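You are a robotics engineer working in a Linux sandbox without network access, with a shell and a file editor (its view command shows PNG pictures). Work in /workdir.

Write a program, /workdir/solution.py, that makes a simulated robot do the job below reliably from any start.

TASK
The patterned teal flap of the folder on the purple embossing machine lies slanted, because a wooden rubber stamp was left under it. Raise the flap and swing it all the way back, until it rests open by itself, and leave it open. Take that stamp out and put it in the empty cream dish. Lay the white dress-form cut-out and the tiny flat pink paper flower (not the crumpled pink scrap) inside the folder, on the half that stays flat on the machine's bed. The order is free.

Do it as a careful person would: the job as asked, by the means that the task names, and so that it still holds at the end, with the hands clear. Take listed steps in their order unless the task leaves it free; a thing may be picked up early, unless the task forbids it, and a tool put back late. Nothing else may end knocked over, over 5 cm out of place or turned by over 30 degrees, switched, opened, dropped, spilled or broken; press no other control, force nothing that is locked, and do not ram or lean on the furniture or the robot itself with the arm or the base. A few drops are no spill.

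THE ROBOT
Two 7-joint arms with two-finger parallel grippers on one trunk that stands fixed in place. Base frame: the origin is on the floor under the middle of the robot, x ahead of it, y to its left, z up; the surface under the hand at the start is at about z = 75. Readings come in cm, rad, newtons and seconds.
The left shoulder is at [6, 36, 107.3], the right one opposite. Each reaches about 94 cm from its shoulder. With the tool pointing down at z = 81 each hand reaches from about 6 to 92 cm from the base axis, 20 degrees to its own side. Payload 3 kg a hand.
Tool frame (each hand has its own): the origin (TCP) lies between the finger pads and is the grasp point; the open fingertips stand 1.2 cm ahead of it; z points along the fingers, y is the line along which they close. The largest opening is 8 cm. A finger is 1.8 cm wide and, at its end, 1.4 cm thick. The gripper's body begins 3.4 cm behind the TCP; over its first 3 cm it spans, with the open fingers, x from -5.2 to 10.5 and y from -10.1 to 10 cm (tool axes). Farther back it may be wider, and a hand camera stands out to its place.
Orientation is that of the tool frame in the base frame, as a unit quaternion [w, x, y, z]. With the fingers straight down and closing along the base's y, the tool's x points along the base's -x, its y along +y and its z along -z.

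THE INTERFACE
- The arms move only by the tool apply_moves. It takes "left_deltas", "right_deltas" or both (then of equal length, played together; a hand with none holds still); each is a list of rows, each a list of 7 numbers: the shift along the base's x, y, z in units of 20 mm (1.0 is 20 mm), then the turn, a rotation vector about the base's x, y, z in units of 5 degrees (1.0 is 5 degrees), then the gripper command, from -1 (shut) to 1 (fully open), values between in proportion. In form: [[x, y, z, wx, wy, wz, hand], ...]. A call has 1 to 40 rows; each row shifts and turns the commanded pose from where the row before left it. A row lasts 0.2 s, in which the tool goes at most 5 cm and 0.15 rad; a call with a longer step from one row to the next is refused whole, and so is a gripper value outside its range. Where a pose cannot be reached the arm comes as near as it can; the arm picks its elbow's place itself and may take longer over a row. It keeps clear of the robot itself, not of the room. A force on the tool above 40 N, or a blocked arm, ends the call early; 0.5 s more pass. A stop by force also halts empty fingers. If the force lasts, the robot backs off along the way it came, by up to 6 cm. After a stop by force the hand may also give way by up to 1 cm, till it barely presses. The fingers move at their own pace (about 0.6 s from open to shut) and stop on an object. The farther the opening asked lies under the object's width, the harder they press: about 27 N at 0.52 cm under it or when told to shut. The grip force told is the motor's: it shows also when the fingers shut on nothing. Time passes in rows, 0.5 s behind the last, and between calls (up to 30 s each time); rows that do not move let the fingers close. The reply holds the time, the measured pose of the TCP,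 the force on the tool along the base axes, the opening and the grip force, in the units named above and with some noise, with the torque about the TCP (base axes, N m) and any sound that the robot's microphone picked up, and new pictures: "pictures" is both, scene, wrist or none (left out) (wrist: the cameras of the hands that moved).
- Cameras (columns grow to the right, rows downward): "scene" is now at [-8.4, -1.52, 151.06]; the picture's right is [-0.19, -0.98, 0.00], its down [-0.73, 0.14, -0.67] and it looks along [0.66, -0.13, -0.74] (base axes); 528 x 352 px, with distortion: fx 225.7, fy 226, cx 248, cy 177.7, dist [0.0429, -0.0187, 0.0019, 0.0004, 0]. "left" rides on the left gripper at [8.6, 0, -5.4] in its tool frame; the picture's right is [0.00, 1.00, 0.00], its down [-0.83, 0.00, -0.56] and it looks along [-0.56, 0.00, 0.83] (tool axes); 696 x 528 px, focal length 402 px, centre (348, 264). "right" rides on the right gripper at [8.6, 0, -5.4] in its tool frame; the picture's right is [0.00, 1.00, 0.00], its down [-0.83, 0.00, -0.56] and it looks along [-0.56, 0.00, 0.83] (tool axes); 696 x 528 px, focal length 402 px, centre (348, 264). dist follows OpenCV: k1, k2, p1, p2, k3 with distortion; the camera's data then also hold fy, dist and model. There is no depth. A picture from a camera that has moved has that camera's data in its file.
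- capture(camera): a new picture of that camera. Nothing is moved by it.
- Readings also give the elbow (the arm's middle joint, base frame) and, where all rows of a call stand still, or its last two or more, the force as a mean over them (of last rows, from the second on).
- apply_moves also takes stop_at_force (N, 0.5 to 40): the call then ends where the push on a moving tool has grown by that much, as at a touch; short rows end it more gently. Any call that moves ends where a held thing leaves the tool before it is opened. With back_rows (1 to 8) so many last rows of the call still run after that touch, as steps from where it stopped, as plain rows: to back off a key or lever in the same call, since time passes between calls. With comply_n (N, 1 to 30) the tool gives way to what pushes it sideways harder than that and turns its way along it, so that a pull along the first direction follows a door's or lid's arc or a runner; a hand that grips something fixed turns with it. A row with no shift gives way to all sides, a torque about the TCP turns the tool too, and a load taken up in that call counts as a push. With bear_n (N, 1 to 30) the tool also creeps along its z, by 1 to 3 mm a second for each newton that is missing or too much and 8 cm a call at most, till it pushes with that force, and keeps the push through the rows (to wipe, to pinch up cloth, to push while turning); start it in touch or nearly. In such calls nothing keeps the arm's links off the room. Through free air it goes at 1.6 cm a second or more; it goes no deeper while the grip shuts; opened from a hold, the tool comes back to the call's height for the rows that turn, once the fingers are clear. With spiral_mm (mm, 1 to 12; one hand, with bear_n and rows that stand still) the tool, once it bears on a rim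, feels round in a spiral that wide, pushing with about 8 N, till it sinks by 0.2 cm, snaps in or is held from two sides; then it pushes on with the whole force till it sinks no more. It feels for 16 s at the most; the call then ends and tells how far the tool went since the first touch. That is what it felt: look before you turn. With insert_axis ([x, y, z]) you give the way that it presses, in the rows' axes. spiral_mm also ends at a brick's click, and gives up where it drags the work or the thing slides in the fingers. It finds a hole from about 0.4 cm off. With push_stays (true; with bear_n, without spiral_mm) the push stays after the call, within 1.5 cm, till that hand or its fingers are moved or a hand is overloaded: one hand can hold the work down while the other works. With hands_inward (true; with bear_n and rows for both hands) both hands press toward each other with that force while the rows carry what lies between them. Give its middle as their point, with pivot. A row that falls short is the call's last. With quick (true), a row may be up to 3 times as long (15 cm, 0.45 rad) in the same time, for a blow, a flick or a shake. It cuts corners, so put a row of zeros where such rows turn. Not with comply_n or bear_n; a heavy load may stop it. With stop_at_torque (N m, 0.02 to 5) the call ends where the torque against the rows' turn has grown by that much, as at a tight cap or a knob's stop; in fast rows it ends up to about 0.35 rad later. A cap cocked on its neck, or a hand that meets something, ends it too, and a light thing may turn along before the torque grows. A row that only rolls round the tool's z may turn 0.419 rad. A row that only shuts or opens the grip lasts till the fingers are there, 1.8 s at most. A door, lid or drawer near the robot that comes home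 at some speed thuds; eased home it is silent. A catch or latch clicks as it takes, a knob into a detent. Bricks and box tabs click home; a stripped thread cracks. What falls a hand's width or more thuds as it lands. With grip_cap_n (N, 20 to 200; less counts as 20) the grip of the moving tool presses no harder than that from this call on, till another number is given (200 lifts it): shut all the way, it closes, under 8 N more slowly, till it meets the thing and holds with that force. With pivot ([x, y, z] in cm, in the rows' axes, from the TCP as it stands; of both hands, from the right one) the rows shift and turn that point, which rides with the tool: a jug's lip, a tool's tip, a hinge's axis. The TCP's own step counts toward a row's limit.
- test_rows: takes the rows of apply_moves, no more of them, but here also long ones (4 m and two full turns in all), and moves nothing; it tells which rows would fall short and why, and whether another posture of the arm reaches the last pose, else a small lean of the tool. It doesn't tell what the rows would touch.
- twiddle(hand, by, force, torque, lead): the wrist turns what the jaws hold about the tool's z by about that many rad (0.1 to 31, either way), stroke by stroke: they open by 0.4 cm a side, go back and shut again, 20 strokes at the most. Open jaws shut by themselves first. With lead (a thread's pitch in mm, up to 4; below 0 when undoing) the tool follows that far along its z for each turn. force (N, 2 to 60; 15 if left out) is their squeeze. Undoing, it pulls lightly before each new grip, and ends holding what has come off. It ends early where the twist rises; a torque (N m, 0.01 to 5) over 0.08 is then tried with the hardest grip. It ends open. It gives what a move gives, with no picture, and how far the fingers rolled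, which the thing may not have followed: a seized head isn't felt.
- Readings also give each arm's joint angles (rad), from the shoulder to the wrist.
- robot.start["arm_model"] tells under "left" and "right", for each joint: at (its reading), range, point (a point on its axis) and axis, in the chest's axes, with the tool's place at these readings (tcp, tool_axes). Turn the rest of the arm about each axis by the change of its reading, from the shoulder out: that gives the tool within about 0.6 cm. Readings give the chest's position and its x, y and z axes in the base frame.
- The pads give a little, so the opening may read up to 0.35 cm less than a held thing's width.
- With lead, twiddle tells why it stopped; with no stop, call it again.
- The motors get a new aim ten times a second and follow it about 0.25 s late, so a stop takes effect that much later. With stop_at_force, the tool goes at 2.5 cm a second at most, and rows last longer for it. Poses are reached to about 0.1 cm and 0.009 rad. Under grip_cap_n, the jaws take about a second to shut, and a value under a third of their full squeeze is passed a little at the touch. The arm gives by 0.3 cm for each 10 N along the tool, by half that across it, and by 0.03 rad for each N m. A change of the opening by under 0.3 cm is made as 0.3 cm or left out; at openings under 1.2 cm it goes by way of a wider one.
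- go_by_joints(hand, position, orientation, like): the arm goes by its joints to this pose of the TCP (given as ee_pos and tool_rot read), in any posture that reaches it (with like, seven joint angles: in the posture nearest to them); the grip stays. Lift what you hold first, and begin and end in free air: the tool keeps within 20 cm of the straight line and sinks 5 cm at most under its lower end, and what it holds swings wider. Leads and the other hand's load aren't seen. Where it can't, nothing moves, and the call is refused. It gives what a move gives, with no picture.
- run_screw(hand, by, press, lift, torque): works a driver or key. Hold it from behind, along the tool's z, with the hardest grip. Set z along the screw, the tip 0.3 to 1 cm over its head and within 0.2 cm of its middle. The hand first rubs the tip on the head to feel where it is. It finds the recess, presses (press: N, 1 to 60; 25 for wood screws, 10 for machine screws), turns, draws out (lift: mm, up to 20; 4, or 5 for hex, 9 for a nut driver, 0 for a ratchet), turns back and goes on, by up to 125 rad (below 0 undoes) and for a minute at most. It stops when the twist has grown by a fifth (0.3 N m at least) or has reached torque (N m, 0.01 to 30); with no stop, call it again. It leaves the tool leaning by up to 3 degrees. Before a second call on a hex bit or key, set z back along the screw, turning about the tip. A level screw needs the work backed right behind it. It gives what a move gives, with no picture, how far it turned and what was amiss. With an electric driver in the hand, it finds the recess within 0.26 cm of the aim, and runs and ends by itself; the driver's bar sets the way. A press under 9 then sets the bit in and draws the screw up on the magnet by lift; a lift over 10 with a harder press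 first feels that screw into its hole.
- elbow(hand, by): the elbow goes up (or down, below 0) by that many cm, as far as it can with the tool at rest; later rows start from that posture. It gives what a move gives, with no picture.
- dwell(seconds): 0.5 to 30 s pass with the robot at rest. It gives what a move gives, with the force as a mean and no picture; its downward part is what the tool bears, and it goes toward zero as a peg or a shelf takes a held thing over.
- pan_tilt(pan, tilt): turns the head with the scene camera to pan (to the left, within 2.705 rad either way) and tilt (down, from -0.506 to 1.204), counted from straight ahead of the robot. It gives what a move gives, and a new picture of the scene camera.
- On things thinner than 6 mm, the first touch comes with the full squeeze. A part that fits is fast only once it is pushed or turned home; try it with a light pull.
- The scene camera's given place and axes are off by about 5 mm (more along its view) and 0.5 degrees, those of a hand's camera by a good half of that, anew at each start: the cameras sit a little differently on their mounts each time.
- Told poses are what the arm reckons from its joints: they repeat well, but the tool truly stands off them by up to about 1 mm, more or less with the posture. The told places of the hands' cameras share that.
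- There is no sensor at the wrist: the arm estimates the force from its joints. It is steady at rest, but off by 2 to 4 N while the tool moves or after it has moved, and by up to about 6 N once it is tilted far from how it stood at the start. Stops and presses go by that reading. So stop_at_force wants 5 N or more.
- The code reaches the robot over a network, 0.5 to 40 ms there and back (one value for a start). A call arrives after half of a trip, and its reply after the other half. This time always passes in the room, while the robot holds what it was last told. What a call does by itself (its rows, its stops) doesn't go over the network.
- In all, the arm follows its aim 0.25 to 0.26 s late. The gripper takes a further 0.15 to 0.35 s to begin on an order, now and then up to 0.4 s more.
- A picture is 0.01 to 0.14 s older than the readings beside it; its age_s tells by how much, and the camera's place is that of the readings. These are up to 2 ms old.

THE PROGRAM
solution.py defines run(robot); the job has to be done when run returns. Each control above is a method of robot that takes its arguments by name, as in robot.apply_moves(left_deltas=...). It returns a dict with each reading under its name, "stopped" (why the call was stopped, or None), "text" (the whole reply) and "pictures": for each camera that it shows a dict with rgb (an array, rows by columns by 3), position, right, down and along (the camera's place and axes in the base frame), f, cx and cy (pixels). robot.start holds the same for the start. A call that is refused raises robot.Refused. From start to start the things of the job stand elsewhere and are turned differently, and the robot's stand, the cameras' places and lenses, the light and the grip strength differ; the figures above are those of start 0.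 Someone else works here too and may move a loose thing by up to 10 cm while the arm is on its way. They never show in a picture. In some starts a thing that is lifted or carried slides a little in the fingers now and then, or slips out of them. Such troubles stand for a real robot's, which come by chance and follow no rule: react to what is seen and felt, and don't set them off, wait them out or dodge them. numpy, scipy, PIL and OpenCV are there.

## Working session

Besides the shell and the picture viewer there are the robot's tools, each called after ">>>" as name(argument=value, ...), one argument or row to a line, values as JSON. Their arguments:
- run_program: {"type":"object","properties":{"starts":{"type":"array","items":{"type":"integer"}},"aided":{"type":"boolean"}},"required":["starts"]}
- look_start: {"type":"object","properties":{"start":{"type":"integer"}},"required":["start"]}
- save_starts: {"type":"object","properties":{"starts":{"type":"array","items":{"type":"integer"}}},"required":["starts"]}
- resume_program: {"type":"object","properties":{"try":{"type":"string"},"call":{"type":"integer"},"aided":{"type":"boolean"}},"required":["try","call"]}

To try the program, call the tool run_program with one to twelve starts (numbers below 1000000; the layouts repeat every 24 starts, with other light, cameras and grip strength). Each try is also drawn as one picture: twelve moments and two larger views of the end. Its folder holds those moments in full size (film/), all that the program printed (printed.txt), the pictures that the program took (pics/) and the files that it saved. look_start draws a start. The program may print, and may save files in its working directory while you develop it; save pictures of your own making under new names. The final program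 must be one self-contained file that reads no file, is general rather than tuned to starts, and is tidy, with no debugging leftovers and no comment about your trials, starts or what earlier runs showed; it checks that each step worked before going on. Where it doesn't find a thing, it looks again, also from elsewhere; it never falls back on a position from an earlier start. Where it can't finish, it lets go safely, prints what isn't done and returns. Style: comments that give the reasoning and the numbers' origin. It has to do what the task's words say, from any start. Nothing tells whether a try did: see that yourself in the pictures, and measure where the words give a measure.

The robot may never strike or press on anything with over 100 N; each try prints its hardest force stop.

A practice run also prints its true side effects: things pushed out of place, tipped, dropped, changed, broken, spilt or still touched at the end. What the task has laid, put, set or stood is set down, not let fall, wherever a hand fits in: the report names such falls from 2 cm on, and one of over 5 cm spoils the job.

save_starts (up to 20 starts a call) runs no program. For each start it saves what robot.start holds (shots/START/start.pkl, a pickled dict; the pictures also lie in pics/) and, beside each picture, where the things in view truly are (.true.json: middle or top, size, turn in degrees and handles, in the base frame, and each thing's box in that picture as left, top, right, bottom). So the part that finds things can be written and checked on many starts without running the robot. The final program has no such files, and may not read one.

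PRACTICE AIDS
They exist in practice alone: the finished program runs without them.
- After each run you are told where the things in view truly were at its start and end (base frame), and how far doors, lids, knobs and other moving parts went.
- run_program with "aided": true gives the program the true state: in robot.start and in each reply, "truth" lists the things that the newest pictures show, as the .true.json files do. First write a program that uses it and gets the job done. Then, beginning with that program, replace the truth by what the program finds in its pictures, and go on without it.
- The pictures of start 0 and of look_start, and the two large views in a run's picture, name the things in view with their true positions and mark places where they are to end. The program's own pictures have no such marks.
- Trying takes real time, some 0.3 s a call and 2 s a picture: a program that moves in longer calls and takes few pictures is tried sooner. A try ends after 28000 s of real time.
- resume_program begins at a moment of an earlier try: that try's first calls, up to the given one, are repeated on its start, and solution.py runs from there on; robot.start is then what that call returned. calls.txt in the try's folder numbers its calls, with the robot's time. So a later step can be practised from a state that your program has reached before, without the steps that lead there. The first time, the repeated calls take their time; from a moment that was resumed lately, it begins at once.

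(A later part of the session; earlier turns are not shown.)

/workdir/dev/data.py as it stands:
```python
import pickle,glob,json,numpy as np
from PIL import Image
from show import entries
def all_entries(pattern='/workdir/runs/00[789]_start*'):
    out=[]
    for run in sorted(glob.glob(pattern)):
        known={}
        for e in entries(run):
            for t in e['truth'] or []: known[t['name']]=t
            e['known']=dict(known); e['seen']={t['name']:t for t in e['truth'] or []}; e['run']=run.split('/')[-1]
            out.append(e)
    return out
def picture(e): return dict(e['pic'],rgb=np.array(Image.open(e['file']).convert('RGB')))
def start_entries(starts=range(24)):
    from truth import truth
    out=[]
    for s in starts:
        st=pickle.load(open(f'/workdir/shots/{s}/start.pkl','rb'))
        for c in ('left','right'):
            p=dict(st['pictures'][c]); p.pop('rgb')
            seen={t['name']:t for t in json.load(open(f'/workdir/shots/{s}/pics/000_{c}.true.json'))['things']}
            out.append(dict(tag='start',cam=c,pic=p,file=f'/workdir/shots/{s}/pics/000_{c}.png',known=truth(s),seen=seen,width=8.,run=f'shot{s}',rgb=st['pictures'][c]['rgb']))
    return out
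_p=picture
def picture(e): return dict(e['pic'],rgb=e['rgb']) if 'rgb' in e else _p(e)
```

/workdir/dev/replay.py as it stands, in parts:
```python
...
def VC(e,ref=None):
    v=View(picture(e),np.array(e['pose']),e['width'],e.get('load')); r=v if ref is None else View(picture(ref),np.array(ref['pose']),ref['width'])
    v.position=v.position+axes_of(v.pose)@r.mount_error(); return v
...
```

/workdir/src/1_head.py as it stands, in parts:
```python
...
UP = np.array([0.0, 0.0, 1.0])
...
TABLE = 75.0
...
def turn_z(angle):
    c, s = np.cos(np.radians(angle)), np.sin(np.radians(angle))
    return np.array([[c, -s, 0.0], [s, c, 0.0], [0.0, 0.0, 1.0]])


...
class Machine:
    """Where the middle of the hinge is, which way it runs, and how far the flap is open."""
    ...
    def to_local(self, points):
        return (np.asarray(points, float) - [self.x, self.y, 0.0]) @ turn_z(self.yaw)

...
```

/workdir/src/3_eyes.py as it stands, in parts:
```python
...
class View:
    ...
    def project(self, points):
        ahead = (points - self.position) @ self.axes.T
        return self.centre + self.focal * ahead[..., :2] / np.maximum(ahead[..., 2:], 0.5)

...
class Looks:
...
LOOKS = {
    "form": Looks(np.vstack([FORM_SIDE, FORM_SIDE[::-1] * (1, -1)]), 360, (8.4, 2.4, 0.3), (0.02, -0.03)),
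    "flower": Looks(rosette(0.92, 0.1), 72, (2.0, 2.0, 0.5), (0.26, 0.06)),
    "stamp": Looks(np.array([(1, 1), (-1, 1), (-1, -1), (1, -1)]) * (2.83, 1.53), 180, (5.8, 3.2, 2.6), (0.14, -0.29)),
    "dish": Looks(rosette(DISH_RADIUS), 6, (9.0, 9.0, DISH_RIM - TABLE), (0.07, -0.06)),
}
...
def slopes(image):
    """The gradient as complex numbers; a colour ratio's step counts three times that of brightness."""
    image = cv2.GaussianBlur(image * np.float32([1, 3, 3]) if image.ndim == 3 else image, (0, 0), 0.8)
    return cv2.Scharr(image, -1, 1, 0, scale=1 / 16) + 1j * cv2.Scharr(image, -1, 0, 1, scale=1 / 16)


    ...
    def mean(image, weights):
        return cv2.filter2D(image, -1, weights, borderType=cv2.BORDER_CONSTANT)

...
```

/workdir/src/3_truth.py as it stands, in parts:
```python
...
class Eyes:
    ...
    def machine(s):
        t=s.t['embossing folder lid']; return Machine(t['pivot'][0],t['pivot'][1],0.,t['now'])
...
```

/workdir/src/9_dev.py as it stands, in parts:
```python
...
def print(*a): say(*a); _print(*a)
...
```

```bash
cd /workdir; for d in runs/014_start*; do echo "== $d"; grep -E "DROP|STATE|GAVE|pick|MOVE" $d/out.txt | cut -c1-130 | sed 's/cpu.*//'; done
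```

```text
== runs/014_start0
48 STATE stamp [  2.64 -10.22  80.2 ] yaw -63.0 tilt 0 [78.9, 81.5] [5.8, 3.2, 2.6]
74 pick (True, 5.75, 27.3, None) 
83 DROP stamp dish 4.7364679825154905 [-14.81  10.84  82.74]
96 STATE stamp [-19.04  12.8   76.6 ] yaw -90.0 tilt 90 [75.0, 78.2] [5.8, 3.2, 2.6]
133 GAVE UP the stamp is not to be seen
168 STATE form [-24.36  -8.89  75.2 ] yaw -90.0 tilt 0 [75.0, 75.3] [2.9, 8.4, 0.3]
197 pick (True, 2.42, 16.2, None) 
202 DROP form a -12.594075613239589 [-12.6   -9.11  81.3 ]
214 STATE form [-13.06  -9.11  76.6 ] yaw -90.0 tilt 22 [74.9, 78.4] [2.9, 8.4, 0.3]
229 GAVE UP no hand gets at the form
229 STATE flower [-25.15  -0.89  75.3 ] yaw -90.0 tilt 0 [75.0, 75.5] [2.0, 1.9, 0.5]
249 pick (True, 1.75, 16.2, None) 
255 DROP flower a -8.757650837523414 [-8.71 -5.36 81.33]
268 STATE flower [-9.36 -5.51 78.6 ] yaw -93.0 tilt 49 [77.7, 79.5] [2.0, 1.9, 0.5]
268 GAVE UP no hand gets at the flower
== runs/014_start1
48 STATE stamp [ 0.01 -9.48 80.2 ] yaw -90.0 tilt 0 [78.9, 81.5] [5.8, 3.2, 2.6]
90 pick (True, 5.85, 25.3, None) 
94 DROP stamp a -8.77882306881499 [-8.84 -9.76 83.18]
105 STATE stamp [-19.69  -7.78  76.8 ] yaw -63.0 tilt 101 [75.0, 78.6] [5.8, 3.2, 2.6]
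175 STATE stamp [-19.69  -7.78  76.8 ] yaw -63.0 tilt 101 [75.0, 78.6] [5.8, 3.2, 2.6]
210 GAVE UP the stamp is not to be seen
244 STATE form [-24.09  -8.98  75.2 ] yaw -90.0 tilt 0 [75.0, 75.3] [2.9, 8.4, 0.3]
275 pick (True, 2.48, 18.3, None) 
280 DROP form a -11.121149713691242 [-11.07  -9.24  81.27]
292 STATE form [-11.59  -9.28  78.3 ] yaw -89.0 tilt 10 [77.4, 79.1] [2.9, 8.4, 0.3]
344 GAVE UP the form is not to be seen
344 STATE flower [-24.89  -0.98  75.3 ] yaw -90.0 tilt 0 [75.0, 75.5] [2.0, 1.9, 0.5]
364 pick (False, 4.39, 0.0, None) 
372 STATE flower [-24.89  -0.98  75.3 ] yaw -90.0 tilt 0 [75.0, 75.5] [2.0, 1.9, 0.5]
395 pick (False, 4.39, 0.1, None) 
403 STATE flower [-24.89  -0.98  75.3 ] yaw -90.0 tilt 0 [75.0, 75.5] [2.0, 1.9, 0.5]
426 pick (False, 4.39, 0.0, None) 
434 STATE flower [-24.89  -0.98  75.3 ] yaw -90.0 tilt 0 [75.0, 75.5] [2.0, 1.9, 0.5]
457 pick (True, 1.8, 20.0, None) 
463 DROP flower a -8.89658378049585 [-8.78 -3.52 81.29]
475 STATE flower [-8.99 -3.48 78.6 ] yaw -63.0 tilt 52 [77.4, 79.8] [2.0, 1.9, 0.5]
475 GAVE UP no hand gets at the flower
== runs/014_start13
47 STATE stamp [-0.16 -9.42 80.2 ] yaw -90.0 tilt 0 [78.9, 81.5] [5.8, 3.2, 2.6]
80 pick (True, 5.83, 33.7, None) 
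84 DROP stamp a -10.875003373413902 [-10.89  -9.62  83.24]
96 STATE stamp [-15.56  -9.39  76.3 ] yaw -90.0 tilt 180 [75.0, 77.6] [5.8, 3.2, 2.6]
132 GAVE UP the stamp is not to be seen
165 STATE form [-24.26  -8.88  75.2 ] yaw -90.0 tilt 0 [75.0, 75.3] [2.9, 8.4, 0.3]
195 pick (True, 2.49, 17.6, None) 
200 DROP form a -8.280568000365982 [-8.17 -9.22 81.28]
213 STATE form [-10.56  -9.1   77.6 ] yaw -90.0 tilt 38 [74.9, 80.3] [2.9, 8.4, 0.3]
263 GAVE UP the form is not to be seen
263 STATE flower [-25.05  -0.88  75.3 ] yaw -90.0 tilt 0 [75.0, 75.5] [2.0, 1.9, 0.5]
284 pick (True, 1.81, 19.8, None) 
290 DROP flower a -8.827322640992307 [-8.73 -3.55 81.28]
302 STATE flower [-9.15 -3.4  78.6 ] yaw -87.0 tilt 51 [77.7, 79.5] [2.0, 1.9, 0.5]
302 GAVE UP no hand gets at the flower
== runs/014_start22
48 STATE stamp [-0.16 -9.49 80.2 ] yaw -90.0 tilt 0 [78.9, 81.5] [5.8, 3.2, 2.6]
77 pick (True, 5.82, 43.5, None) 
81 DROP stamp a -10.381685352168992 [-10.37  -9.74  83.22]
92 STATE stamp [-12.86 -11.5   76.3 ] yaw -67.0 tilt 0 [75.0, 77.6] [5.8, 3.2, 2.6]
118 pick (False, 8.0, 0.1, None) 
125 STATE stamp [-15.86 -11.    76.3 ] yaw -66.0 tilt 0 [75.0, 77.6] [5.8, 3.2, 2.6]
153 pick (True, 3.1, 42.4, None) 
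158 DROP stamp dish 5.744494352636622 [-15.94  -6.67  82.83]
173 STATE stamp [-15.86  -9.6   77.9 ] yaw -67.0 tilt 90 [75.0, 80.8] [5.8, 3.2, 2.6]
208 GAVE UP the stamp is not to be seen
241 STATE form [-24.26  -9.    75.2 ] yaw -90.0 tilt 0 [75.0, 75.3] [2.9, 8.4, 0.3]
273 pick (True, 2.53, 16.7, None) 
279 DROP form a -12.54170868019978 [-12.45  -9.09  86.1 ]
291 STATE form [-14.36  -9.8   81.  ] yaw -70.0 tilt 0 [80.8, 81.1] [2.9, 8.4, 0.3]
343 GAVE UP the form is not to be seen
343 STATE flower [-25.06  -1.    75.3 ] yaw -90.0 tilt 0 [75.0, 75.5] [2.0, 1.9, 0.5]
362 pick (False, 4.39, 0.0, None) 
370 STATE flower [-25.06  -1.    75.3 ] yaw -90.0 tilt 0 [75.0, 75.5] [2.0, 1.9, 0.5]
393 pick (False, 4.39, 0.0, None) 
401 STATE flower [-25.06  -1.    75.3 ] yaw -90.0 tilt 0 [75.0, 75.5] [2.0, 1.9, 0.5]
424 pick (False, 4.39, 0.2, None) 
432 STATE flower [-25.06  -1.    75.3 ] yaw -90.0 tilt 0 [75.0, 75.5] [2.0, 1.9, 0.5]
455 pick (True, 1.79, 17.2, None) 
460 DROP flower a -8.994843404898743 [-8.89 -3.47 81.21]
473 STATE flower [-9.16 -3.4  78.6 ] yaw -66.0 tilt 54 [77.4, 79.8] [2.0, 1.9, 0.5]
473 GAVE UP no hand gets at the flower
== runs/014_start26
48 STATE stamp [-0.11 -9.28 80.2 ] yaw -90.0 tilt 0 [78.9, 81.5] [5.8, 3.2, 2.6]
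86 pick (True, 5.81, 42.9, None) 
94 DROP stamp dish 4.1985712038193075 [-15.06   7.03  82.91]
105 STATE stamp [-14.69   5.35  78.  ] yaw -104.0 tilt 55 [74.8, 81.1] [5.8, 3.2, 2.6]
128 STATE stamp [-14.69   5.35  78.  ] yaw -104.0 tilt 55 [74.8, 81.1] [5.8, 3.2, 2.6]
152 STATE stamp [-14.69   5.35  78.  ] yaw -104.0 tilt 55 [74.8, 81.1] [5.8, 3.2, 2.6]
152 GAVE UP no hand gets at the stamp
198 STATE form [-24.22  -8.9   75.2 ] yaw -90.0 tilt 0 [75.0, 75.3] [2.9, 8.4, 0.3]
228 pick (True, 2.43, 16.5, None) 
233 DROP form a -11.178070082036037 [-11.03  -9.14  81.25]
245 STATE form [-11.91  -9.24  77.  ] yaw -90.0 tilt 29 [74.9, 79.2] [2.9, 8.4, 0.3]
298 GAVE UP the form is not to be seen
298 STATE flower [-25.06  -0.9   75.3 ] yaw -90.0 tilt 0 [75.0, 75.5] [2.0, 1.9, 0.5]
321 pick (True, 1.79, 16.8, None) 
326 DROP flower a -9.059557202600088 [-8.99 -3.54 81.28]
340 STATE flower [-9.24 -3.62 78.6 ] yaw -84.0 tilt 47 [77.7, 79.4] [2.0, 1.9, 0.5]
340 GAVE UP no hand gets at the flower
== runs/014_start3
50 STATE stamp [-0.09 -9.52 80.2 ] yaw -90.0 tilt 0 [78.9, 81.5] [5.8, 3.2, 2.6]
78 pick (True, 5.8, 43.1, None) 
86 DROP stamp dish 5.441386841161599 [-13.47   9.52  82.98]
99 STATE stamp [-14.64   7.94  77.9 ] yaw 136.0 tilt 90 [75.0, 80.8] [5.8, 3.2, 2.6]
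109   MOVE right None off [-1.72  1.04  1.05  0.05 -0.38 -4.67]
125 GAVE UP the stamp is not to be seen
160 STATE form [-24.19  -9.09  75.2 ] yaw -90.0 tilt 0 [75.0, 75.3] [2.9, 8.4, 0.3]
189 pick (True, 2.44, 20.9, None) 
194 DROP form a -9.779896984881578 [-9.69 -9.25 81.52]
206 STATE form [-11.29  -9.25  77.2 ] yaw -90.0 tilt 31 [74.9, 79.5] [2.9, 8.4, 0.3]
222   MOVE right None off [-1.71  0.97  0.97  0.16 -0.28 -4.45]
239 GAVE UP no hand gets at the form
239 STATE flower [-25.01  -1.09  75.3 ] yaw -90.0 tilt 0 [75.0, 75.5] [2.0, 1.9, 0.5]
260 pick (True, 1.82, 16.7, None) 
265 DROP flower a -10.10852466330365 [-10.14  -3.42  81.46]
278 STATE flower [-10.71  -3.25  75.2 ] yaw -106.0 tilt 180 [75.0, 75.5] [2.0, 1.9, 0.5]
278 GAVE UP no hand gets at the flower
== runs/014_start7
47 STATE stamp [-0.11 -9.35 80.2 ] yaw -90.0 tilt 0 [78.9, 81.5] [5.8, 3.2, 2.6]
75 pick (True, 5.81, 42.4, None) 
79 DROP stamp a -8.543105403894316 [-8.69 -9.68 83.18]
91 STATE stamp [-16.11  -9.69  76.3 ] yaw -89.0 tilt 180 [75.0, 77.6] [5.8, 3.2, 2.6]
129 GAVE UP the stamp is not to be seen
163 STATE form [-24.21  -8.92  75.2 ] yaw -90.0 tilt 0 [75.0, 75.3] [2.9, 8.4, 0.3]
192 pick (True, 2.48, 20.2, None) 
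198 DROP form a -10.648520970028438 [-10.56  -9.12  81.32]
228 STATE form [-11.01  -9.08  78.4 ] yaw -90.0 tilt 10 [77.4, 79.3] [2.9, 8.4, 0.3]
279 GAVE UP the form is not to be seen
279 STATE flower [-25.04  -0.92  75.3 ] yaw -90.0 tilt 0 [75.0, 75.5] [2.0, 1.9, 0.5]
300 pick (True, 1.73, 20.1, None) 
306 DROP flower a -9.14896851821301 [-9.09 -5.25 81.28]
319 STATE flower [-11.73  -4.78  75.2 ] yaw -105.0 tilt 180 [75.0, 75.5] [2.0, 1.9, 0.5]
319 GAVE UP no hand gets at the flower
== runs/014_start8
58 STATE stamp [-0.18 -9.38 80.2 ] yaw -90.0 tilt 0 [78.9, 81.5] [5.8, 3.2, 2.6]
85 pick (True, 5.81, 41.8, None) 
89 DROP stamp a -10.566458709432213 [-10.58  -9.71  83.18]
100 STATE stamp [-22.27  -7.25  76.6 ] yaw -74.0 tilt 174 [75.0, 78.2] [5.8, 3.2, 2.6]
111   MOVE left None off [-0.42  0.22  0.12  0.04 -0.22 -0.98]
138 GAVE UP the stamp is not to be seen
167 STATE form [-24.28  -8.85  75.2 ] yaw -90.0 tilt 0 [75.0, 75.3] [2.9, 8.4, 0.3]
182   MOVE left None off [-0.33  0.32  0.24  0.04 -0.34 -1.21]
214 GAVE UP the form is not to be seen
214 STATE flower [-25.06  -0.85  75.3 ] yaw -90.0 tilt 0 [75.0, 75.5] [2.0, 1.9, 0.5]
232 pick (True, 1.79, 20.5, None) 
238 DROP flower a -9.784975799326796 [-9.68 -3.35 81.35]
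250 STATE flower [-10.47  -3.47  75.2 ] yaw -162.0 tilt 180 [75.0, 75.5] [2.0, 1.9, 0.5]
250 GAVE UP no hand gets at the flower
```

```bash
cd /workdir; cat > dev/crops.py <<'E'
from replay import *
import glob
N={'stamp':'rubber stamp','form':'chipboard dress form','flower':'paper flower'}
def odd_cases(name,pat='014_start*'):
    "runs of pictures in which the thing lies oddly, grouped by its true pose"
    out=[]
    for run in sorted(glob.glob('/workdir/runs/'+pat)):
        G={}
        for i,e in enumerate(all_entries(run)):
            t=e['known'].get(N[name]); e['i']=i
            if t and e['width']>7.9 and e['machine'] and (t['tilt']>8 or name=='form' and t['centre'][2]>77 and t['centre'][2]<78.8): G.setdefault(tuple(np.round(t['centre'])),[]).append(e)
        out+=list(G.values())
    return out
if __name__=='__main__':
    rows=[]
    for name in sys.argv[1:]:
        for es in odd_cases(name):
            t=es[0]['known'][N[name]]; row=[]
            for e in es[:4]:
                v=VC(e); u,w=v.project(np.array(t['centre'])); r=7*402/np.linalg.norm(v.position-t['centre'])*(.5 if name=='flower' else 1)
                row.append(np.array(Image.open(e['file']).convert('RGB').crop((u-r,w-r,u+r,w+r)).resize((190,190),Image.LANCZOS)))
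            row+=[np.zeros((190,190,3),np.uint8)]*(4-len(row)); rows.append(np.hstack(row))
    if len(rows)%2: rows.append(rows[0]*0)
    Image.fromarray(np.hstack([np.vstack(rows[0::2]),np.vstack(rows[1::2])])).save('/workdir/dev/a.png')
E
python3 dev/crops.py stamp form; grep -E "fetch|touch|MOVE" runs/014_start1/out.txt | tail -14 | cut -c1-170;  grep -E "fetch|touch|MOVE|true" runs/014_start22/out.txt | cut -c1-170
```

```text
244 fetch ('form', 'folder', np.float64(149.0), ('right', array([52.37, -5.02, 76.2 ,  0.  ,  0.  ,  0.  ]), 2.4)) cpu 1
272   touch right [52.33 -4.97 76.2 ] F [0.3, -0.3, 1.0]
344 fetch ('flower', 'folder', np.float64(149.0), ('right', array([50.97,  2.9 , 76.2 , -6.  ,  0.  ,  0.  ]), 2.0)) cpu 2
360   touch right [51.04  3.05 76.96] F [1.1, 0.2, 0.9]
362   touch right [50.99  2.99 77.04] F [-0.2, -0.8, 2.7]
372 fetch ('flower', 'folder', np.float64(149.0), ('right', array([50.97,  2.9 , 76.2 ,  5.  ,  0.  ,  0.  ]), 2.0)) cpu 2
391   touch right [51.    3.12 76.96] F [1.1, 0.2, 0.9]
393   touch right [51.01  3.09 76.93] F [1.4, -0.3, 0.5]
403 fetch ('flower', 'folder', np.float64(149.0), ('right', array([50.97,  2.86, 76.2 , -6.  ,  0.  ,  0.  ]), 2.0)) cpu 2
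422   touch right [50.96  3.07 76.97] F [0.6, -0.4, 1.4]
424   touch right [50.96  2.99 76.98] F [1.4, -1.8, 0.4]
434 fetch ('flower', 'folder', np.float64(149.0), ('right', array([50.97,  2.9 , 76.2 ,  5.  ,  0.  ,  0.  ]), 2.0)) cpu 2
454   touch right [50.85  2.92 76.24] F [2.2, -1.1, 1.1]
475 fetch ('flower', 'folder', np.float64(149.0), None) cpu 0
48 fetch ('stamp', 'dish', np.float64(98.0), ('right', array([ 75.74, -10.67,  81.59,   0.  ,   8.  ,   0.  ]), 5.8)) cpu 8
88    true move rubber stamp [75.9, -10.5, 80.2] -> [63.2, -12.5, 76.3] -67.0 0
92 fetch ('stamp', 'dish', np.float64(98.0), ('right', array([ 63.37, -12.64,  77.7 ,  24.  ,   3.65,   1.63]), 5.8)) cpu 3
121    true move rubber stamp [63.2, -12.5, 76.3] -> [60.2, -12.0, 76.3] -66.0 0
125 fetch ('stamp', 'dish', np.float64(98.0), ('left', array([ 60.38, -12.1 ,  77.7 , -66.  ,   4.57,   2.03]), 3.2)) cpu 4
170    true move rubber stamp [60.2, -12.0, 76.3] -> [60.2, -10.6, 77.9] -67.0 90
241 fetch ('form', 'folder', np.float64(150.0), ('right', array([ 52.38, -10.08,  76.2 ,  40.  ,   0.  ,   0.  ]), 2.4)) cpu 3
269   touch right [52.36 -9.93 76.28] F [-0.3, -0.2, 0.5]
287    true move chipboard dress form [51.8, -10.0, 75.2] -> [61.7, -10.8, 81.0] -70.0 0
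343 fetch ('flower', 'folder', np.float64(151.0), ('right', array([50.98, -2.12, 76.2 ,  7.  ,  0.  ,  0.  ]), 2.0)) cpu 1
358   touch right [51.06 -2.05 76.88] F [-0.4, -0.4, 1.2]
360   touch right [50.98 -2.11 76.94] F [-0.7, -0.3, -1.4]
370 fetch ('flower', 'folder', np.float64(150.0), ('right', array([50.98, -2.12, 76.2 , -6.  ,  0.  ,  0.  ]), 2.0)) cpu 1
389   touch right [51.05 -1.94 76.98] F [-0.1, 0.2, 0.0]
391   touch right [50.9  -1.97 77.06] F [-0.7, -0.4, 1.2]
401 fetch ('flower', 'folder', np.float64(150.0), ('right', array([50.98, -2.12, 76.2 , -6.  ,  0.  ,  0.  ]), 2.0)) cpu 1
420   touch right [51.1  -1.93 77.02] F [-0.5, -1.0, 1.6]
422   touch right [50.97 -2.08 76.97] F [0.0, 0.2, 0.6]
432 fetch ('flower', 'folder', np.float64(150.0), ('right', array([50.98, -2.12, 76.2 ,  7.  ,  0.  ,  0.  ]), 2.0)) cpu 1
452   touch right [50.91 -1.97 76.28] F [0.9, -0.3, -0.2]
469    true move paper flower [51.0, -2.0, 75.3] -> [66.9, -4.4, 78.6] -66.0 54
473 fetch ('flower', 'folder', np.float64(150.0), None) cpu 0
```

View /workdir/dev/a.png

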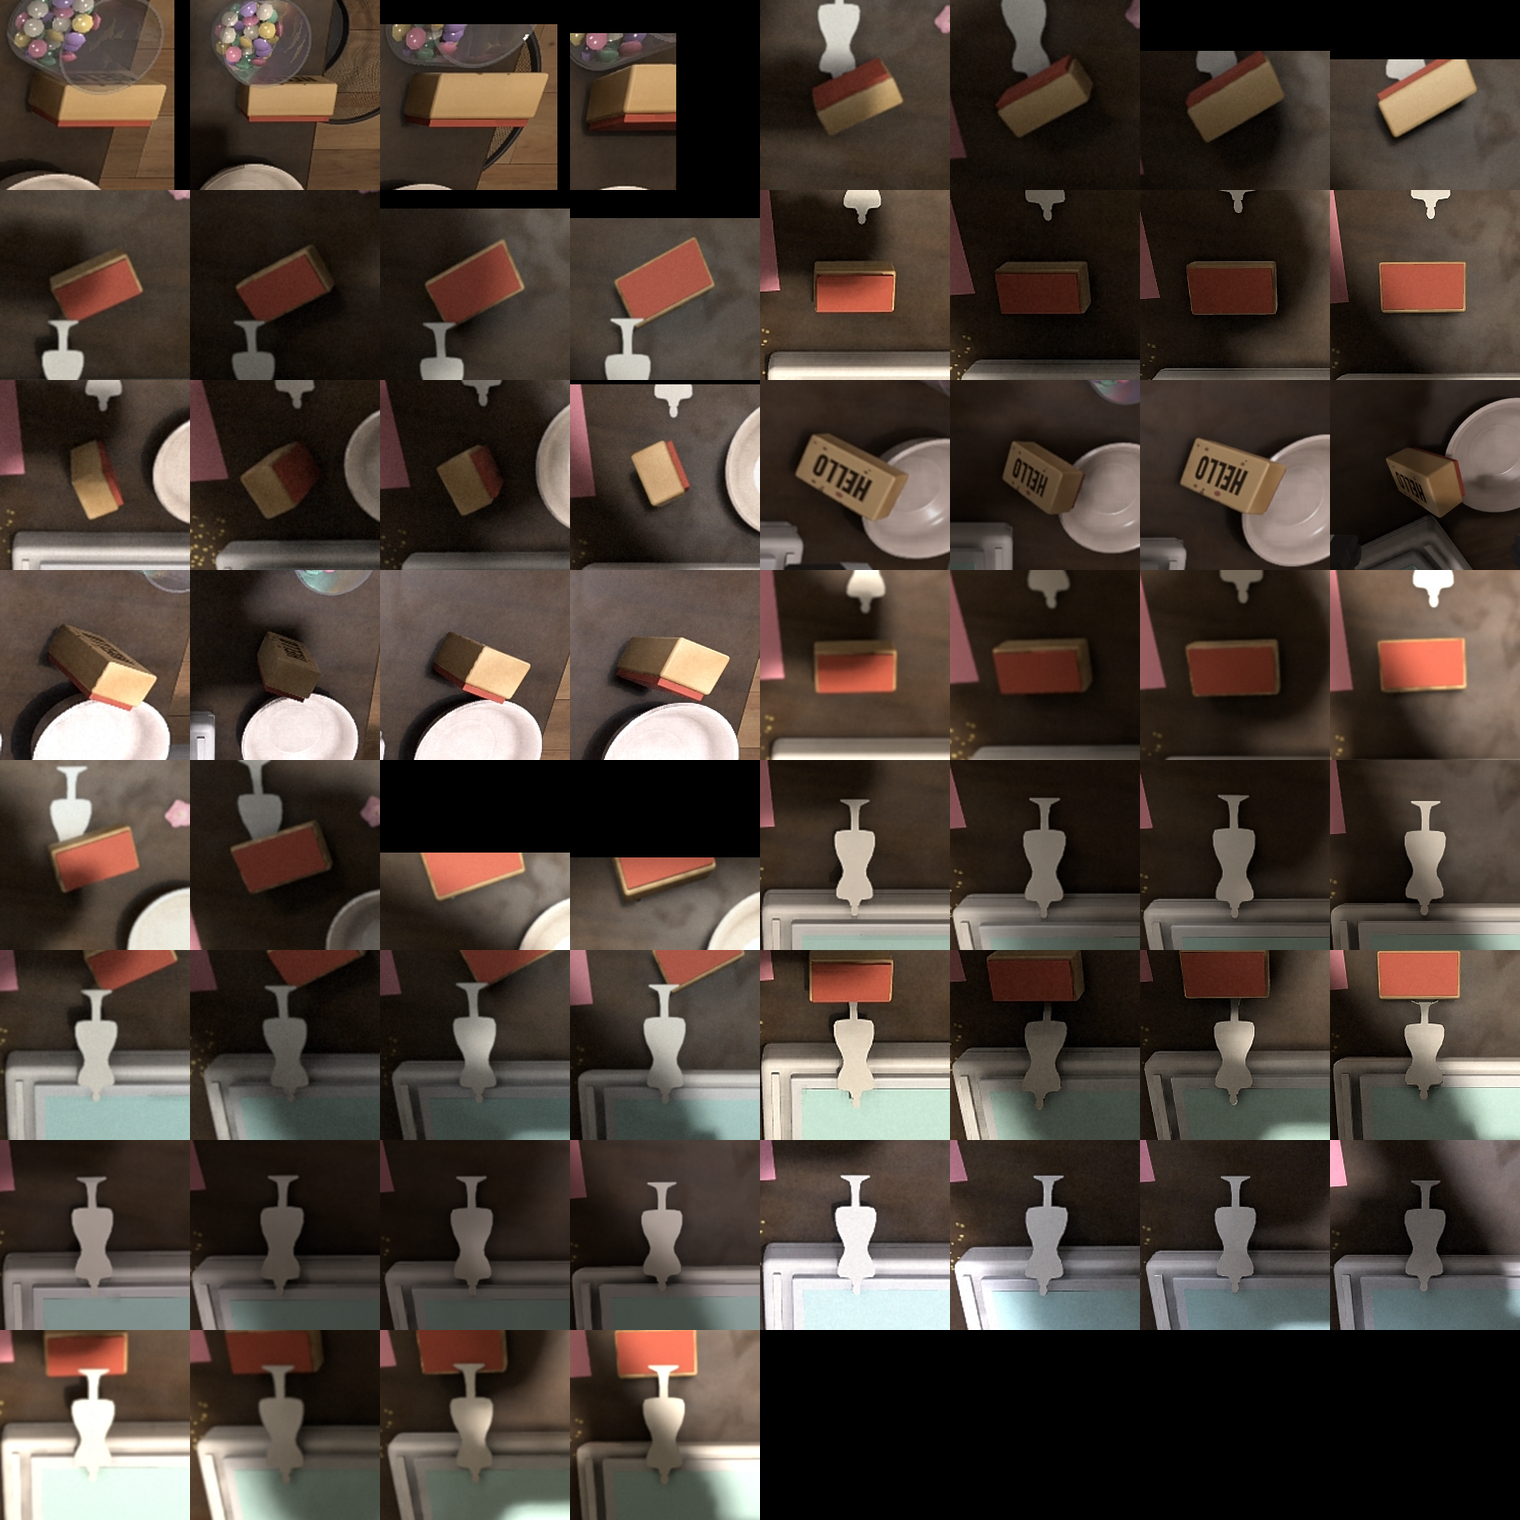

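```bash
cd /workdir; cat > dev/tumble.py <<'E'
from crops import *
def edge_field(colours):
    squares = slopes(colours) ** 2
    return squares.sum(-1) / (cv2.dilate(np.abs(squares).sum(-1), np.ones((5, 5))) + 0.15 ** 2)

def skeleton(name):
    def ring(outline,z): 
        c=np.column_stack([outline,np.full(len(outline),z)]); return list(zip(c,np.roll(c,-1,0)))
    o=LOOKS[name].outline
    if name!='stamp': lines=[(a,b,UP,-UP) for a,b in ring(o,0.)]
    else:
        lines=[]
        for z,n,s in ((1.3,UP,1),(-0.9,-UP,1),(-1.3,-UP,0.93)):
            lines+=[(a,b,n,np.cross(b-a,UP)) for a,b in ring(o*s,z)]
        lines+=[(np.array([x,y,-.9]),np.array([x,y,1.3]),np.array([x,0,0]),np.array([0,y,0])) for x,y in o]
    rows=[]
    for a,b,n,m in lines:
        k=round(np.linalg.norm(b-a)/(0.9 if name=='stamp' else 0.45))
        rows+=[(a+(b-a)*(i+.5)/k,(b-a)/np.linalg.norm(b-a),n,m) for i in range(k)]
    return np.array(rows,np.float32).transpose(1,0,2)

def fit_pose(name,views,turns,places,free,stages):
    rng=np.random.default_rng(0)
    points,tangents,*faces=skeleton(name)
    core=np.float32([[x,0,0] for x in (-1.8,0,1.8)])
    cols=[LOOKS[name].colour]+([(0.8,-0.2)] if name=='stamp' else [])
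    edges=[edge_field(v.colours) for v in views]
    alike=[cv2.blur(np.max([np.exp(-((v.colours[...,1:]-np.float32(c))**2).sum(-1)/(2*.15**2)) for c in cols],0),(15,15)) for v in views]
    def score(turns,places,fields):
        total=seen=colour=0
        for v,f,al in zip(views,fields,alike):
            A=np.float32(v.axes@turns); t=np.float32((places-v.position)@v.axes.T)
            P=points@A.transpose(0,2,1)+t[:,None]; T=tangents@A.transpose(0,2,1)
            xy=P[...,:2]/P[...,2:]; uv=xy*np.float32(v.focal)+np.float32(v.centre); d=T[...,:2]-xy*T[...,2:]
            eye=-np.einsum('nij,ni->nj',A,t)
            shown=np.any([eye@n.T>(points*n).sum(-1) for n in faces],0)
            s=cv2.remap(f,uv,None,cv2.INTER_LINEAR)
            n2=(d**2).sum(-1)+1e-9
            total=total+(shown*(s[...,0]*(d[...,1]**2-d[...,0]**2)-2*s[...,1]*d[...,0]*d[...,1])/n2).sum(1)/shown.sum(1)
            w=(shown*s[...,2]).sum(1)/shown.sum(1); seen=seen+w
            C=core@A.transpose(0,2,1)+t[:,None]
            colour=colour+w*cv2.remap(al,C[...,:2]/C[...,2:]*np.float32(v.focal)+np.float32(v.centre),None,cv2.INTER_LINEAR).mean(1)
        return total/np.maximum(seen,.6*len(views))*np.sqrt(colour/np.maximum(seen,.1))
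    for blur,count,rounds in stages:
        fields=[]
        for v,e in zip(views,edges):
            px=blur*v.focal/np.linalg.norm(places.mean(0)-v.position)
            fields.append(np.dstack([cv2.GaussianBlur(np.float32(x*v.free),(0,0),px) for x in (e.real,e.imag)]+[np.float32(v.free)]))
        fit=np.concatenate([score(turns[i:i+20000],places[i:i+20000],fields) for i in range(0,len(turns),20000)])
        k=np.argsort(-fit)[:count]; turns,places,fit=turns[k],places[k],fit[k]
        for _ in range(rounds):
            noise=rng.normal(size=(len(k),6))*free*blur*rng.uniform(.2,1.2,(len(k),1))
            t2=Rotation.from_rotvec(noise[:,3:]/2.5).as_matrix()@turns; p2=places+noise[:,:3]
            f2=score(t2,p2,fields); b=f2>fit
            turns[b],places[b],fit[b]=t2[b],p2[b],f2[b]
    k=fit.argmax(); return fit[k],turns[k],places[k]
STAGES=((0.5,6000,6),(0.3,1000,20),(0.15,150,60),(0.07,30,100))
def seeds(name,near,n=60000):
    rng=np.random.default_rng(1)
    places=np.array([*near[:2],TABLE])+rng.uniform((-13,-13,.5),(13,13,5),(n,3))
    if name=='stamp': turns=Rotation.random(n,random_state=1)
    else: turns=Rotation.from_euler('ZY',rng.uniform((-180,-45),(180,45),(n,2)),degrees=True)
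    return turns.as_matrix(),places
def one(a):
    name,es=a; t=es[0]['known'][N[name]]; views=[VC(e) for e in es[:3]]; t0=time.process_time()
    f,R_,c=fit_pose(name,views,*seeds(name,np.array(t['centre'])+[4,-3,0]),np.ones(6),STAGES)
    if name=='form': c=c-R_[:,0]*.5
    return '%s %s %d fit %.2f err %s tilt %.0f/%d cpu %.0f'%(name,es[0]['run'],es[0]['i'],f,c-t['centre'],np.degrees(np.arccos(R_[2,2])),t['tilt'],time.process_time()-t0)
if __name__=='__main__':
    import multiprocessing as mp
    cv2.setNumThreads(1)
    cases=[(n,es) for n in ('stamp','form') for es in odd_cases(n,'01[24]_start*') if len(es)>=3]
    with mp.Pool(2) as p:
        for s in p.imap(one,cases): print(s)
E
OMP_NUM_THREADS=1 OPENBLAS_NUM_THREADS=1 python3 dev/tumble.py
```

```text
stamp 014_start0 7 fit 0.46 err [ 0.25  0.09 -0.39] tilt 91/90 cpu 3
stamp 014_start1 7 fit 0.35 err [ 0.17 -0.04 -0.25] tilt 74/101 cpu 3
stamp 014_start1 29 fit 0.45 err [-0.   -0.09 -0.31] tilt 8/180 cpu 2
stamp 014_start13 7 fit 0.43 err [ 0.14 -0.07 -0.28] tilt 4/180 cpu 2
stamp 014_start22 15 fit 0.28 err [ 0.13 -0.05 -0.16] tilt 90/90 cpu 2
stamp 014_start26 7 fit 0.41 err [ 0.12 -0.16 -0.33] tilt 52/55 cpu 2
stamp 014_start3 7 fit 0.39 err [ 0.04  0.01 -0.04] tilt 90/90 cpu 2
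stamp 014_start7 7 fit 0.47 err [ 0.57 -0.03  0.07] tilt 158/180 cpu 2
stamp 014_start8 7 fit 0.45 err [ 0.27 -0.2  -0.41] tilt 14/174 cpu 2
form 012_start34 23 fit 0.54 err [18.88 -1.11  2.58] tilt 39/1 cpu 2
form 014_start0 20 fit 0.45 err [3.66 4.56 3.12] tilt 55/22 cpu 2
form 014_start1 29 fit 0.40 err [16.17 -7.05 -2.99] tilt 82/10 cpu 2
form 014_start13 20 fit 0.57 err [18.38  0.05  3.66] tilt 39/38 cpu 2
form 014_start26 22 fit 0.40 err [2.95 6.34 2.  ] tilt 56/29 cpu 2
form 014_start3 20 fit 0.41 err [16.48 -7.16 -2.48] tilt 82/31 cpu 2
form 014_start7 20 fit 0.46 err [14.36 -7.43 -3.44] tilt 82/10 cpu 2
```

```bash
cd /workdir; python3 - <<'E'
t=open('dev/tumble.py').read()
t=t.replace("total=total+(shown*(s[...,0]*(d[...,1]**2-d[...,0]**2)-2*s[...,1]*d[...,0]*d[...,1])/n2).sum(1)/shown.sum(1)\n",
"total=total+(shown*(s[...,0]*(d[...,1]**2-d[...,0]**2)-2*s[...,1]*d[...,0]*d[...,1])/n2)@groups; count=count+(shown*s[...,2])@groups; most=most+shown@groups\n")
t=t.replace("total=seen=colour=0","total=seen=colour=count=most=0")
t=t.replace("return total/np.maximum(seen,.6*len(views))*np.sqrt(colour/np.maximum(seen,.1))",
"return np.exp(np.log(np.maximum(total/np.maximum(count,.5*most),0)+.02).mean(1))*np.sqrt(colour/np.maximum(seen,.1))*(name=='stamp' or (np.abs(turns[:,2,1])<.35)&(turns[:,2,2]>.6))")
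t=t.replace("    core=np","""    groups=np.float32(np.eye(3)[np.abs(tangents).argmax(1)]) if name=='stamp' else np.float32(np.eye(4)[np.round(np.arctan2(tangents[:,1],tangents[:,0])/np.pi*4).astype(int)%4])
    core=np""")
open('dev/tumble.py','w').write(t)
E
OMP_NUM_THREADS=1 OPENBLAS_NUM_THREADS=1 python3 dev/tumble.py
```

```text
stamp 014_start0 7 fit 0.47 err [ 0.25 -0.05 -0.17] tilt 92/90 cpu 2
stamp 014_start1 7 fit 0.36 err [-0.01 -0.04  0.05] tilt 101/101 cpu 2
stamp 014_start1 29 fit 0.40 err [-0.01  0.04  0.32] tilt 6/180 cpu 2
stamp 014_start13 7 fit 0.38 err [ 0.07 -0.08  0.31] tilt 180/180 cpu 2
stamp 014_start22 15 fit 0.31 err [0.02 0.   0.19] tilt 90/90 cpu 2
stamp 014_start26 7 fit 0.43 err [-0.03 -0.26 -0.02] tilt 52/55 cpu 2
stamp 014_start3 7 fit 0.39 err [-0.06 -0.09  0.19] tilt 90/90 cpu 2
stamp 014_start7 7 fit 0.42 err [ 0.18 -0.08  0.1 ] tilt 176/180 cpu 2
stamp 014_start8 7 fit 0.40 err [ 0.05 -0.32  0.22] tilt 8/174 cpu 2
form 012_start34 23 fit 0.54 err [19.7   4.3   0.61] tilt 40/1 cpu 2
form 014_start0 20 fit 0.48 err [ 0.11 -0.04  0.29] tilt 23/22 cpu 2
form 014_start1 29 fit 0.37 err [ 0.09  0.03 -0.08] tilt 19/10 cpu 2
form 014_start13 20 fit 0.42 err [17.6   0.94  2.32] tilt 41/38 cpu 2
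form 014_start26 22 fit 0.35 err [ 0.08 -0.25 -0.13] tilt 23/29 cpu 2
form 014_start3 20 fit 0.38 err [ 0.04 -0.04 -0.14] tilt 23/31 cpu 2
form 014_start7 20 fit 0.33 err [ 0.03 -0.25  0.01] tilt 16/10 cpu 2/workdir/dev/tumble.py:41: RuntimeWarning: invalid value encountered in divide
  w=(shown*s[...,2]).sum(1)/shown.sum(1); seen=seen+w
```

```bash
cd /workdir; cat > dev/t_tv.py <<'E'
from tumble import *
es=odd_cases('form','012_start34')[0]; t=es[0]['known'][N['form']]; views=[VC(e) for e in es[:3]]
ims=[picture(e)['rgb'].copy() for e in es[:3]]
for off,sc,col in (([4,-3,0],1,(255,0,0)),([0,0,0],.4,(0,255,0))):
    tu,pl=seeds('form',np.array(t['centre'])+off); m=pl.mean(0); pl[:,:2]=m[:2]+(pl-m)[:,:2]*sc
    f,R_,c=fit_pose('form',views,tu,pl,np.ones(6),STAGES); print(f,c,R_)
    for v,im in zip(views,ims):
        for p in v.project(skeleton('form')[0]@R_.T+c): cv2.circle(im,tuple(int(x) for x in p),1,col,-1)
Image.fromarray(np.hstack(ims)[150:]).save('dev/a.png')
E
python3 dev/t_tv.py 2>&1 | grep -v Warn
```

```text
0.5371559223024861 [86.44  4.12 78.81] [[-0.71  0.27  0.64]
 [-0.37 -0.93 -0.01]
 [ 0.6  -0.25  0.76]]
0.28594806191519045 [66.02 -1.58 80.47] [[-0.54  0.27  0.8 ]
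 [-0.41 -0.91  0.03]
 [ 0.74 -0.31  0.6 ]]
```

View /workdir/dev/a.png

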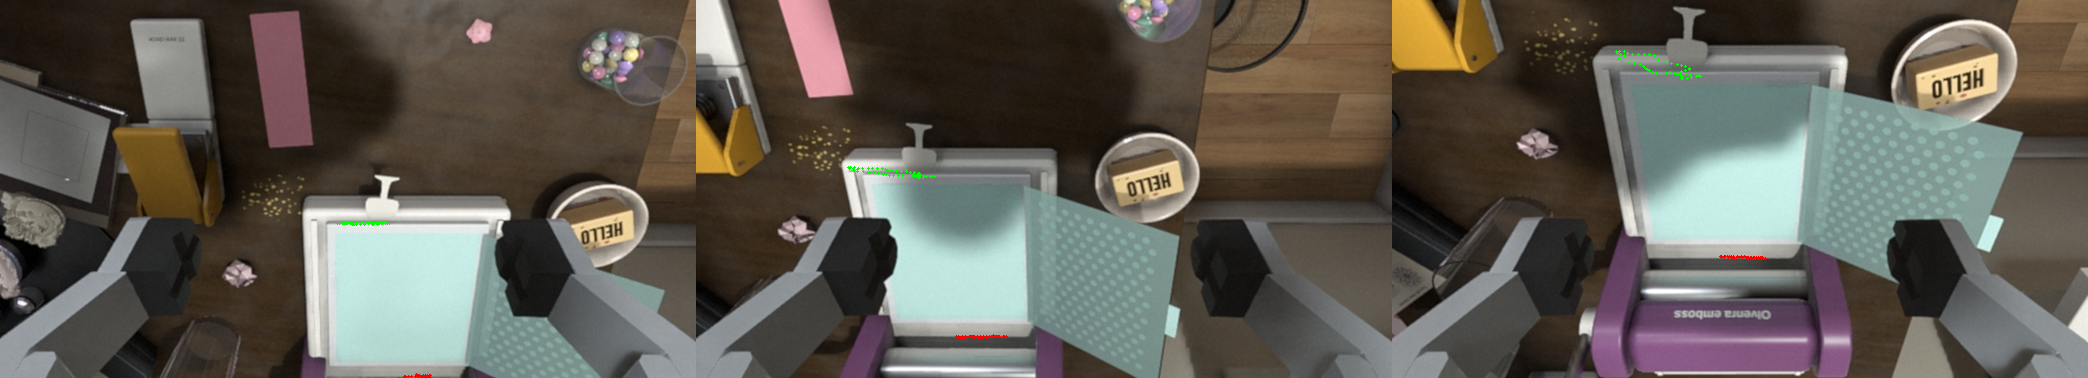

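```bash
cd /workdir; python3 - <<'E'
t=open('dev/tumble.py').read()
t=t.replace("shown=np.any([eye@n.T>(points*n).sum(-1) for n in faces],0)","eye/=np.linalg.norm(eye,axis=1)[:,None]; shown=np.maximum(eye@faces[0].T,eye@faces[1].T)>FACE")
t=t.replace("    return np.array(rows,np.float32).transpose(1,0,2)","    rows=np.array(rows,np.float32); return (rows/np.linalg.norm(rows,axis=-1,keepdims=True)**[[0],[1],[1],[1]]).astype(np.float32).transpose(1,0,2)")
t=t.replace("w=(shown*s[...,2]).sum(1)/shown.sum(1)","w=s[...,2].mean(1)")
t=t.replace("np.maximum(count,.5*most)","np.maximum(count,.45*len(views)*groups.sum(0))").replace("*(name=='stamp' or (np.abs(turns[:,2,1])<.35)&(turns[:,2,2]>.6))","")
t=t.replace("STAGES=(","FACE=.45\nSTAGES=(")
t=t.replace("(-13,-13,.5),(13,13,5)","(-r,-r,.3),(r,r,5)").replace("    rng=np.random.default_rng(1)\n","    rng=np.random.default_rng(1); r=13 if name=='stamp' else 8\n")
t=t.replace("    if name=='form': c=c-R_[:,0]*.5","    f0=fit_pose(name,views,*seeds(name,np.array(t['centre'])+[0,-19 if name=='stamp' else 13,0]),np.ones(6),STAGES)\n    if name=='form': c=c-R_[:,0]*.5")
t=t.replace("cpu %.0f'%(","cpu %.0f rival %.2f %s'%(").replace("time.process_time()-t0)","time.process_time()-t0,f0[0],f0[2]-t['centre'])")
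open('dev/tumble.py','w').write(t)
E
OMP_NUM_THREADS=1 OPENBLAS_NUM_THREADS=1 python3 dev/tumble.py
```

```text
stamp 014_start0 7 fit 0.51 err [ 0.21  0.09 -0.34] tilt 90/90 cpu 5 rival 0.16 [10.95 -8.03 -1.55]
stamp 014_start1 7 fit 0.34 err [ 0.01 -0.06 -0.  ] tilt 100/101 cpu 5 rival 0.16 [ 12.42 -11.42  -0.83]
stamp 014_start1 29 fit 0.34 err [ 0.31 -0.03 -0.36] tilt 40/180 cpu 5 rival 0.15 [ 11.62 -10.97   0.37]
stamp 014_start13 7 fit 0.31 err [ 0.42 -0.18 -0.41] tilt 61/180 cpu 5 rival 0.15 [ 9.53 -8.4   0.14]
stamp 014_start22 15 fit 0.29 err [0.01 0.06 0.11] tilt 91/90 cpu 5 rival 0.16 [ 7.14 -7.43  1.89]
stamp 014_start26 7 fit 0.35 err [ 0.11 -0.22 -0.2 ] tilt 52/55 cpu 5 rival 0.16 [  8.6  -23.75  -1.57]
stamp 014_start3 7 fit 0.35 err [-0.1   0.01  0.06] tilt 89/90 cpu 5 rival 0.15 [  8.38 -26.46  -1.91]
stamp 014_start7 7 fit 0.35 err [ 0.62 -0.21 -0.05] tilt 41/180 cpu 5 rival 0.18 [ 8.18 -9.2   0.71]
stamp 014_start8 7 fit 0.32 err [ 0.24 -0.36  0.11] tilt 142/174 cpu 5 rival 0.15 [11.98 -5.54 -2.15]
form 012_start34 23 fit 0.24 err [-0.29 -5.13 -1.93] tilt 50/1 cpu 4 rival 0.23 [ 0.48  9.74 -1.13]
form 014_start0 20 fit 0.47 err [ 0.12 -0.05  0.2 ] tilt 24/22 cpu 4 rival 0.24 [ 4.1   9.81 -0.71]
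form 014_start1 29 fit 0.41 err [ 0.05  0.02 -0.  ] tilt 14/10 cpu 4 rival 0.19 [ 3.09 10.25 -2.79]
form 014_start13 20 fit 0.33 err [ 0.14 -0.06  0.14] tilt 37/38 cpu 4 rival 0.19 [2.1  7.38 1.13]
form 014_start26 22 fit 0.38 err [-0.02 -0.19  0.13] tilt 27/29 cpu 4 rival 0.21 [3.9  7.49 1.19]
form 014_start3 20 fit 0.45 err [-0.06  0.   -0.02] tilt 31/31 cpu 4 rival 0.23 [ 2.85  9.71 -0.13]
form 014_start7 20 fit 0.33 err [-0.04 -0.13  0.22] tilt 12/10 cpu 4 rival 0.22 [ 2.88  9.6  -1.7 ]
```

```bash
cd /workdir; python3 - <<'E'
t=open('dev/tumble.py').read()
t=t.replace(">FACE",">(0.05 if name=='stamp' else .5)")
t=t.replace("def fit_pose(name,views,turns,places,free,stages):","def fit_pose(name,views,turns,places,free,stages,machine=None):")
t=t.replace("        total=seen=colour=count=most=0\n","""        total=seen=colour=count=most=0
        if name=='form':
            M=np.float32(turn_z(machine.yaw).T@turns); W=points@M.transpose(0,2,1)+np.float32(machine.to_local(places))[:,None]
            out=~((W[...,0]>-8.8)&(W[...,2]<78.4)&(W[...,2]>77.5)&(W[...,1]>-14.2)&(W[...,1]<1))
        else: out=True
""").replace("shown=np.maximum(eye@faces[0].T,eye@faces[1].T)>(0.05 if name=='stamp' else .5)","shown=out&(np.maximum(eye@faces[0].T,eye@faces[1].T)>(0.05 if name=='stamp' else .5))")
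t=t.replace("np.ones(6),STAGES)","np.ones(6),STAGES,Machine(**es[0]['machine']))")
t=t.replace("""((1.3,UP,1),(-0.9,-UP,1),(-1.3,-UP,0.93))""","((H,UP,1),(-H,-UP,1))").replace("np.array([x,y,-.9]),np.array([x,y,1.3])","np.array([x,y,-H]),np.array([x,y,H])").replace("FACE=.45","H=float(sys.argv[1]) if len(sys.argv)>1 else 1.2")
t=t.replace(".45*len(views)",".35*len(views)")
open('dev/tumble.py','w').write(t)
E
export OMP_NUM_THREADS=1 OPENBLAS_NUM_THREADS=1; python3 dev/tumble.py 1.2;  python3 dev/tumble.py 1.1 | grep stamp
```

```text
stamp 014_start0 7 fit 0.38 err [ 0.13 -0.04 -0.18] tilt 90/90 cpu 4 rival 0.17 [-10.25 -30.74  -1.52]
stamp 014_start1 7 fit 0.40 err [-0.    0.01  0.05] tilt 106/101 cpu 4 rival 0.22 [ -1.82 -21.3    2.23]
stamp 014_start1 29 fit 0.40 err [-0.1   0.06  0.08] tilt 178/180 cpu 3 rival 0.23 [ -3.18 -21.55   3.98]
stamp 014_start13 7 fit 0.41 err [ 0.16 -0.08 -0.01] tilt 1/180 cpu 3 rival 0.29 [ -5.07 -20.21   1.6 ]
stamp 014_start22 15 fit 0.32 err [ 0.15 -0.13 -0.1 ] tilt 93/90 cpu 4 rival 0.26 [ -5.63 -19.5    1.2 ]
stamp 014_start26 7 fit 0.43 err [ 0.01 -0.32 -0.16] tilt 129/55 cpu 4 rival 0.19 [  8.35 -23.11  -1.57]
stamp 014_start3 7 fit 0.34 err [-0.18 -0.12  0.31] tilt 90/90 cpu 4 rival 0.18 [  1.12 -26.07  -0.24]
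stamp 014_start7 7 fit 0.41 err [0.01 0.07 0.26] tilt 176/180 cpu 4 rival 0.27 [ -5.87 -20.41   1.72]
stamp 014_start8 7 fit 0.40 err [ 0.09 -0.24  0.07] tilt 4/174 cpu 4 rival 0.20 [  0.27 -24.25   1.56]
form 012_start34 23 fit 0.39 err [-0.11  0.03 -0.01] tilt 5/1 cpu 4 rival 0.24 [ 0.69  9.55 -0.26]
form 014_start0 20 fit 0.47 err [ 0.12 -0.02  0.29] tilt 22/22 cpu 4 rival 0.27 [2.88 8.84 2.77]
form 014_start1 29 fit 0.41 err [ 0.08  0.01 -0.02] tilt 11/10 cpu 4 rival 0.23 [ 3.77  7.63 -0.3 ]
form 014_start13 20 fit 0.34 err [ 0.13 -0.04  0.19] tilt 36/38 cpu 4 rival 0.22 [2.66 7.43 0.2 ]
form 014_start26 22 fit 0.39 err [-0.05 -0.19  0.2 ] tilt 29/29 cpu 4 rival 0.24 [3.95 7.45 0.84]
form 014_start3 20 fit 0.47 err [ 0.1  -0.03 -0.38] tilt 22/31 cpu 4 rival 0.27 [3.44 9.8  0.35]
form 014_start7 20 fit 0.33 err [-0.03 -0.16  0.2 ] tilt 13/10 cpu 4 rival 0.28 [ 3.1   9.67 -0.71]
stamp 014_start0 7 fit 0.44 err [ 0.04  0.01 -0.25] tilt 88/90 cpu 4 rival 0.16 [  8.8  -10.07  -1.14]
stamp 014_start1 7 fit 0.37 err [-0.03 -0.03  0.03] tilt 106/101 cpu 4 rival 0.28 [  0.07 -23.13  -1.25]
stamp 014_start1 29 fit 0.41 err [-0.1   0.03  0.31] tilt 179/180 cpu 3 rival 0.21 [ -2.32 -22.37   3.16]
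stamp 014_start13 7 fit 0.39 err [ 0.05 -0.03  0.36] tilt 1/180 cpu 3 rival 0.24 [ -5.29 -22.78   0.32]
stamp 014_start22 15 fit 0.32 err [ 0.14 -0.2   0.06] tilt 90/90 cpu 3 rival 0.27 [ -4.9  -23.52  -2.77]
stamp 014_start26 7 fit 0.43 err [ 0.04 -0.31 -0.22] tilt 52/55 cpu 3 rival 0.17 [  8.32 -23.12  -1.64]
stamp 014_start3 7 fit 0.40 err [-0.19  0.06  0.03] tilt 90/90 cpu 3 rival 0.17 [ -9.88 -29.14  -2.15]
stamp 014_start7 7 fit 0.42 err [ 0.14 -0.2  -0.14] tilt 175/180 cpu 3 rival 0.27 [ -5.72 -19.06   3.28]
stamp 014_start8 7 fit 0.41 err [ 0.26 -0.21 -0.14] tilt 176/174 cpu 3 rival 0.20 [  0.97 -25.11  -0.07]
```

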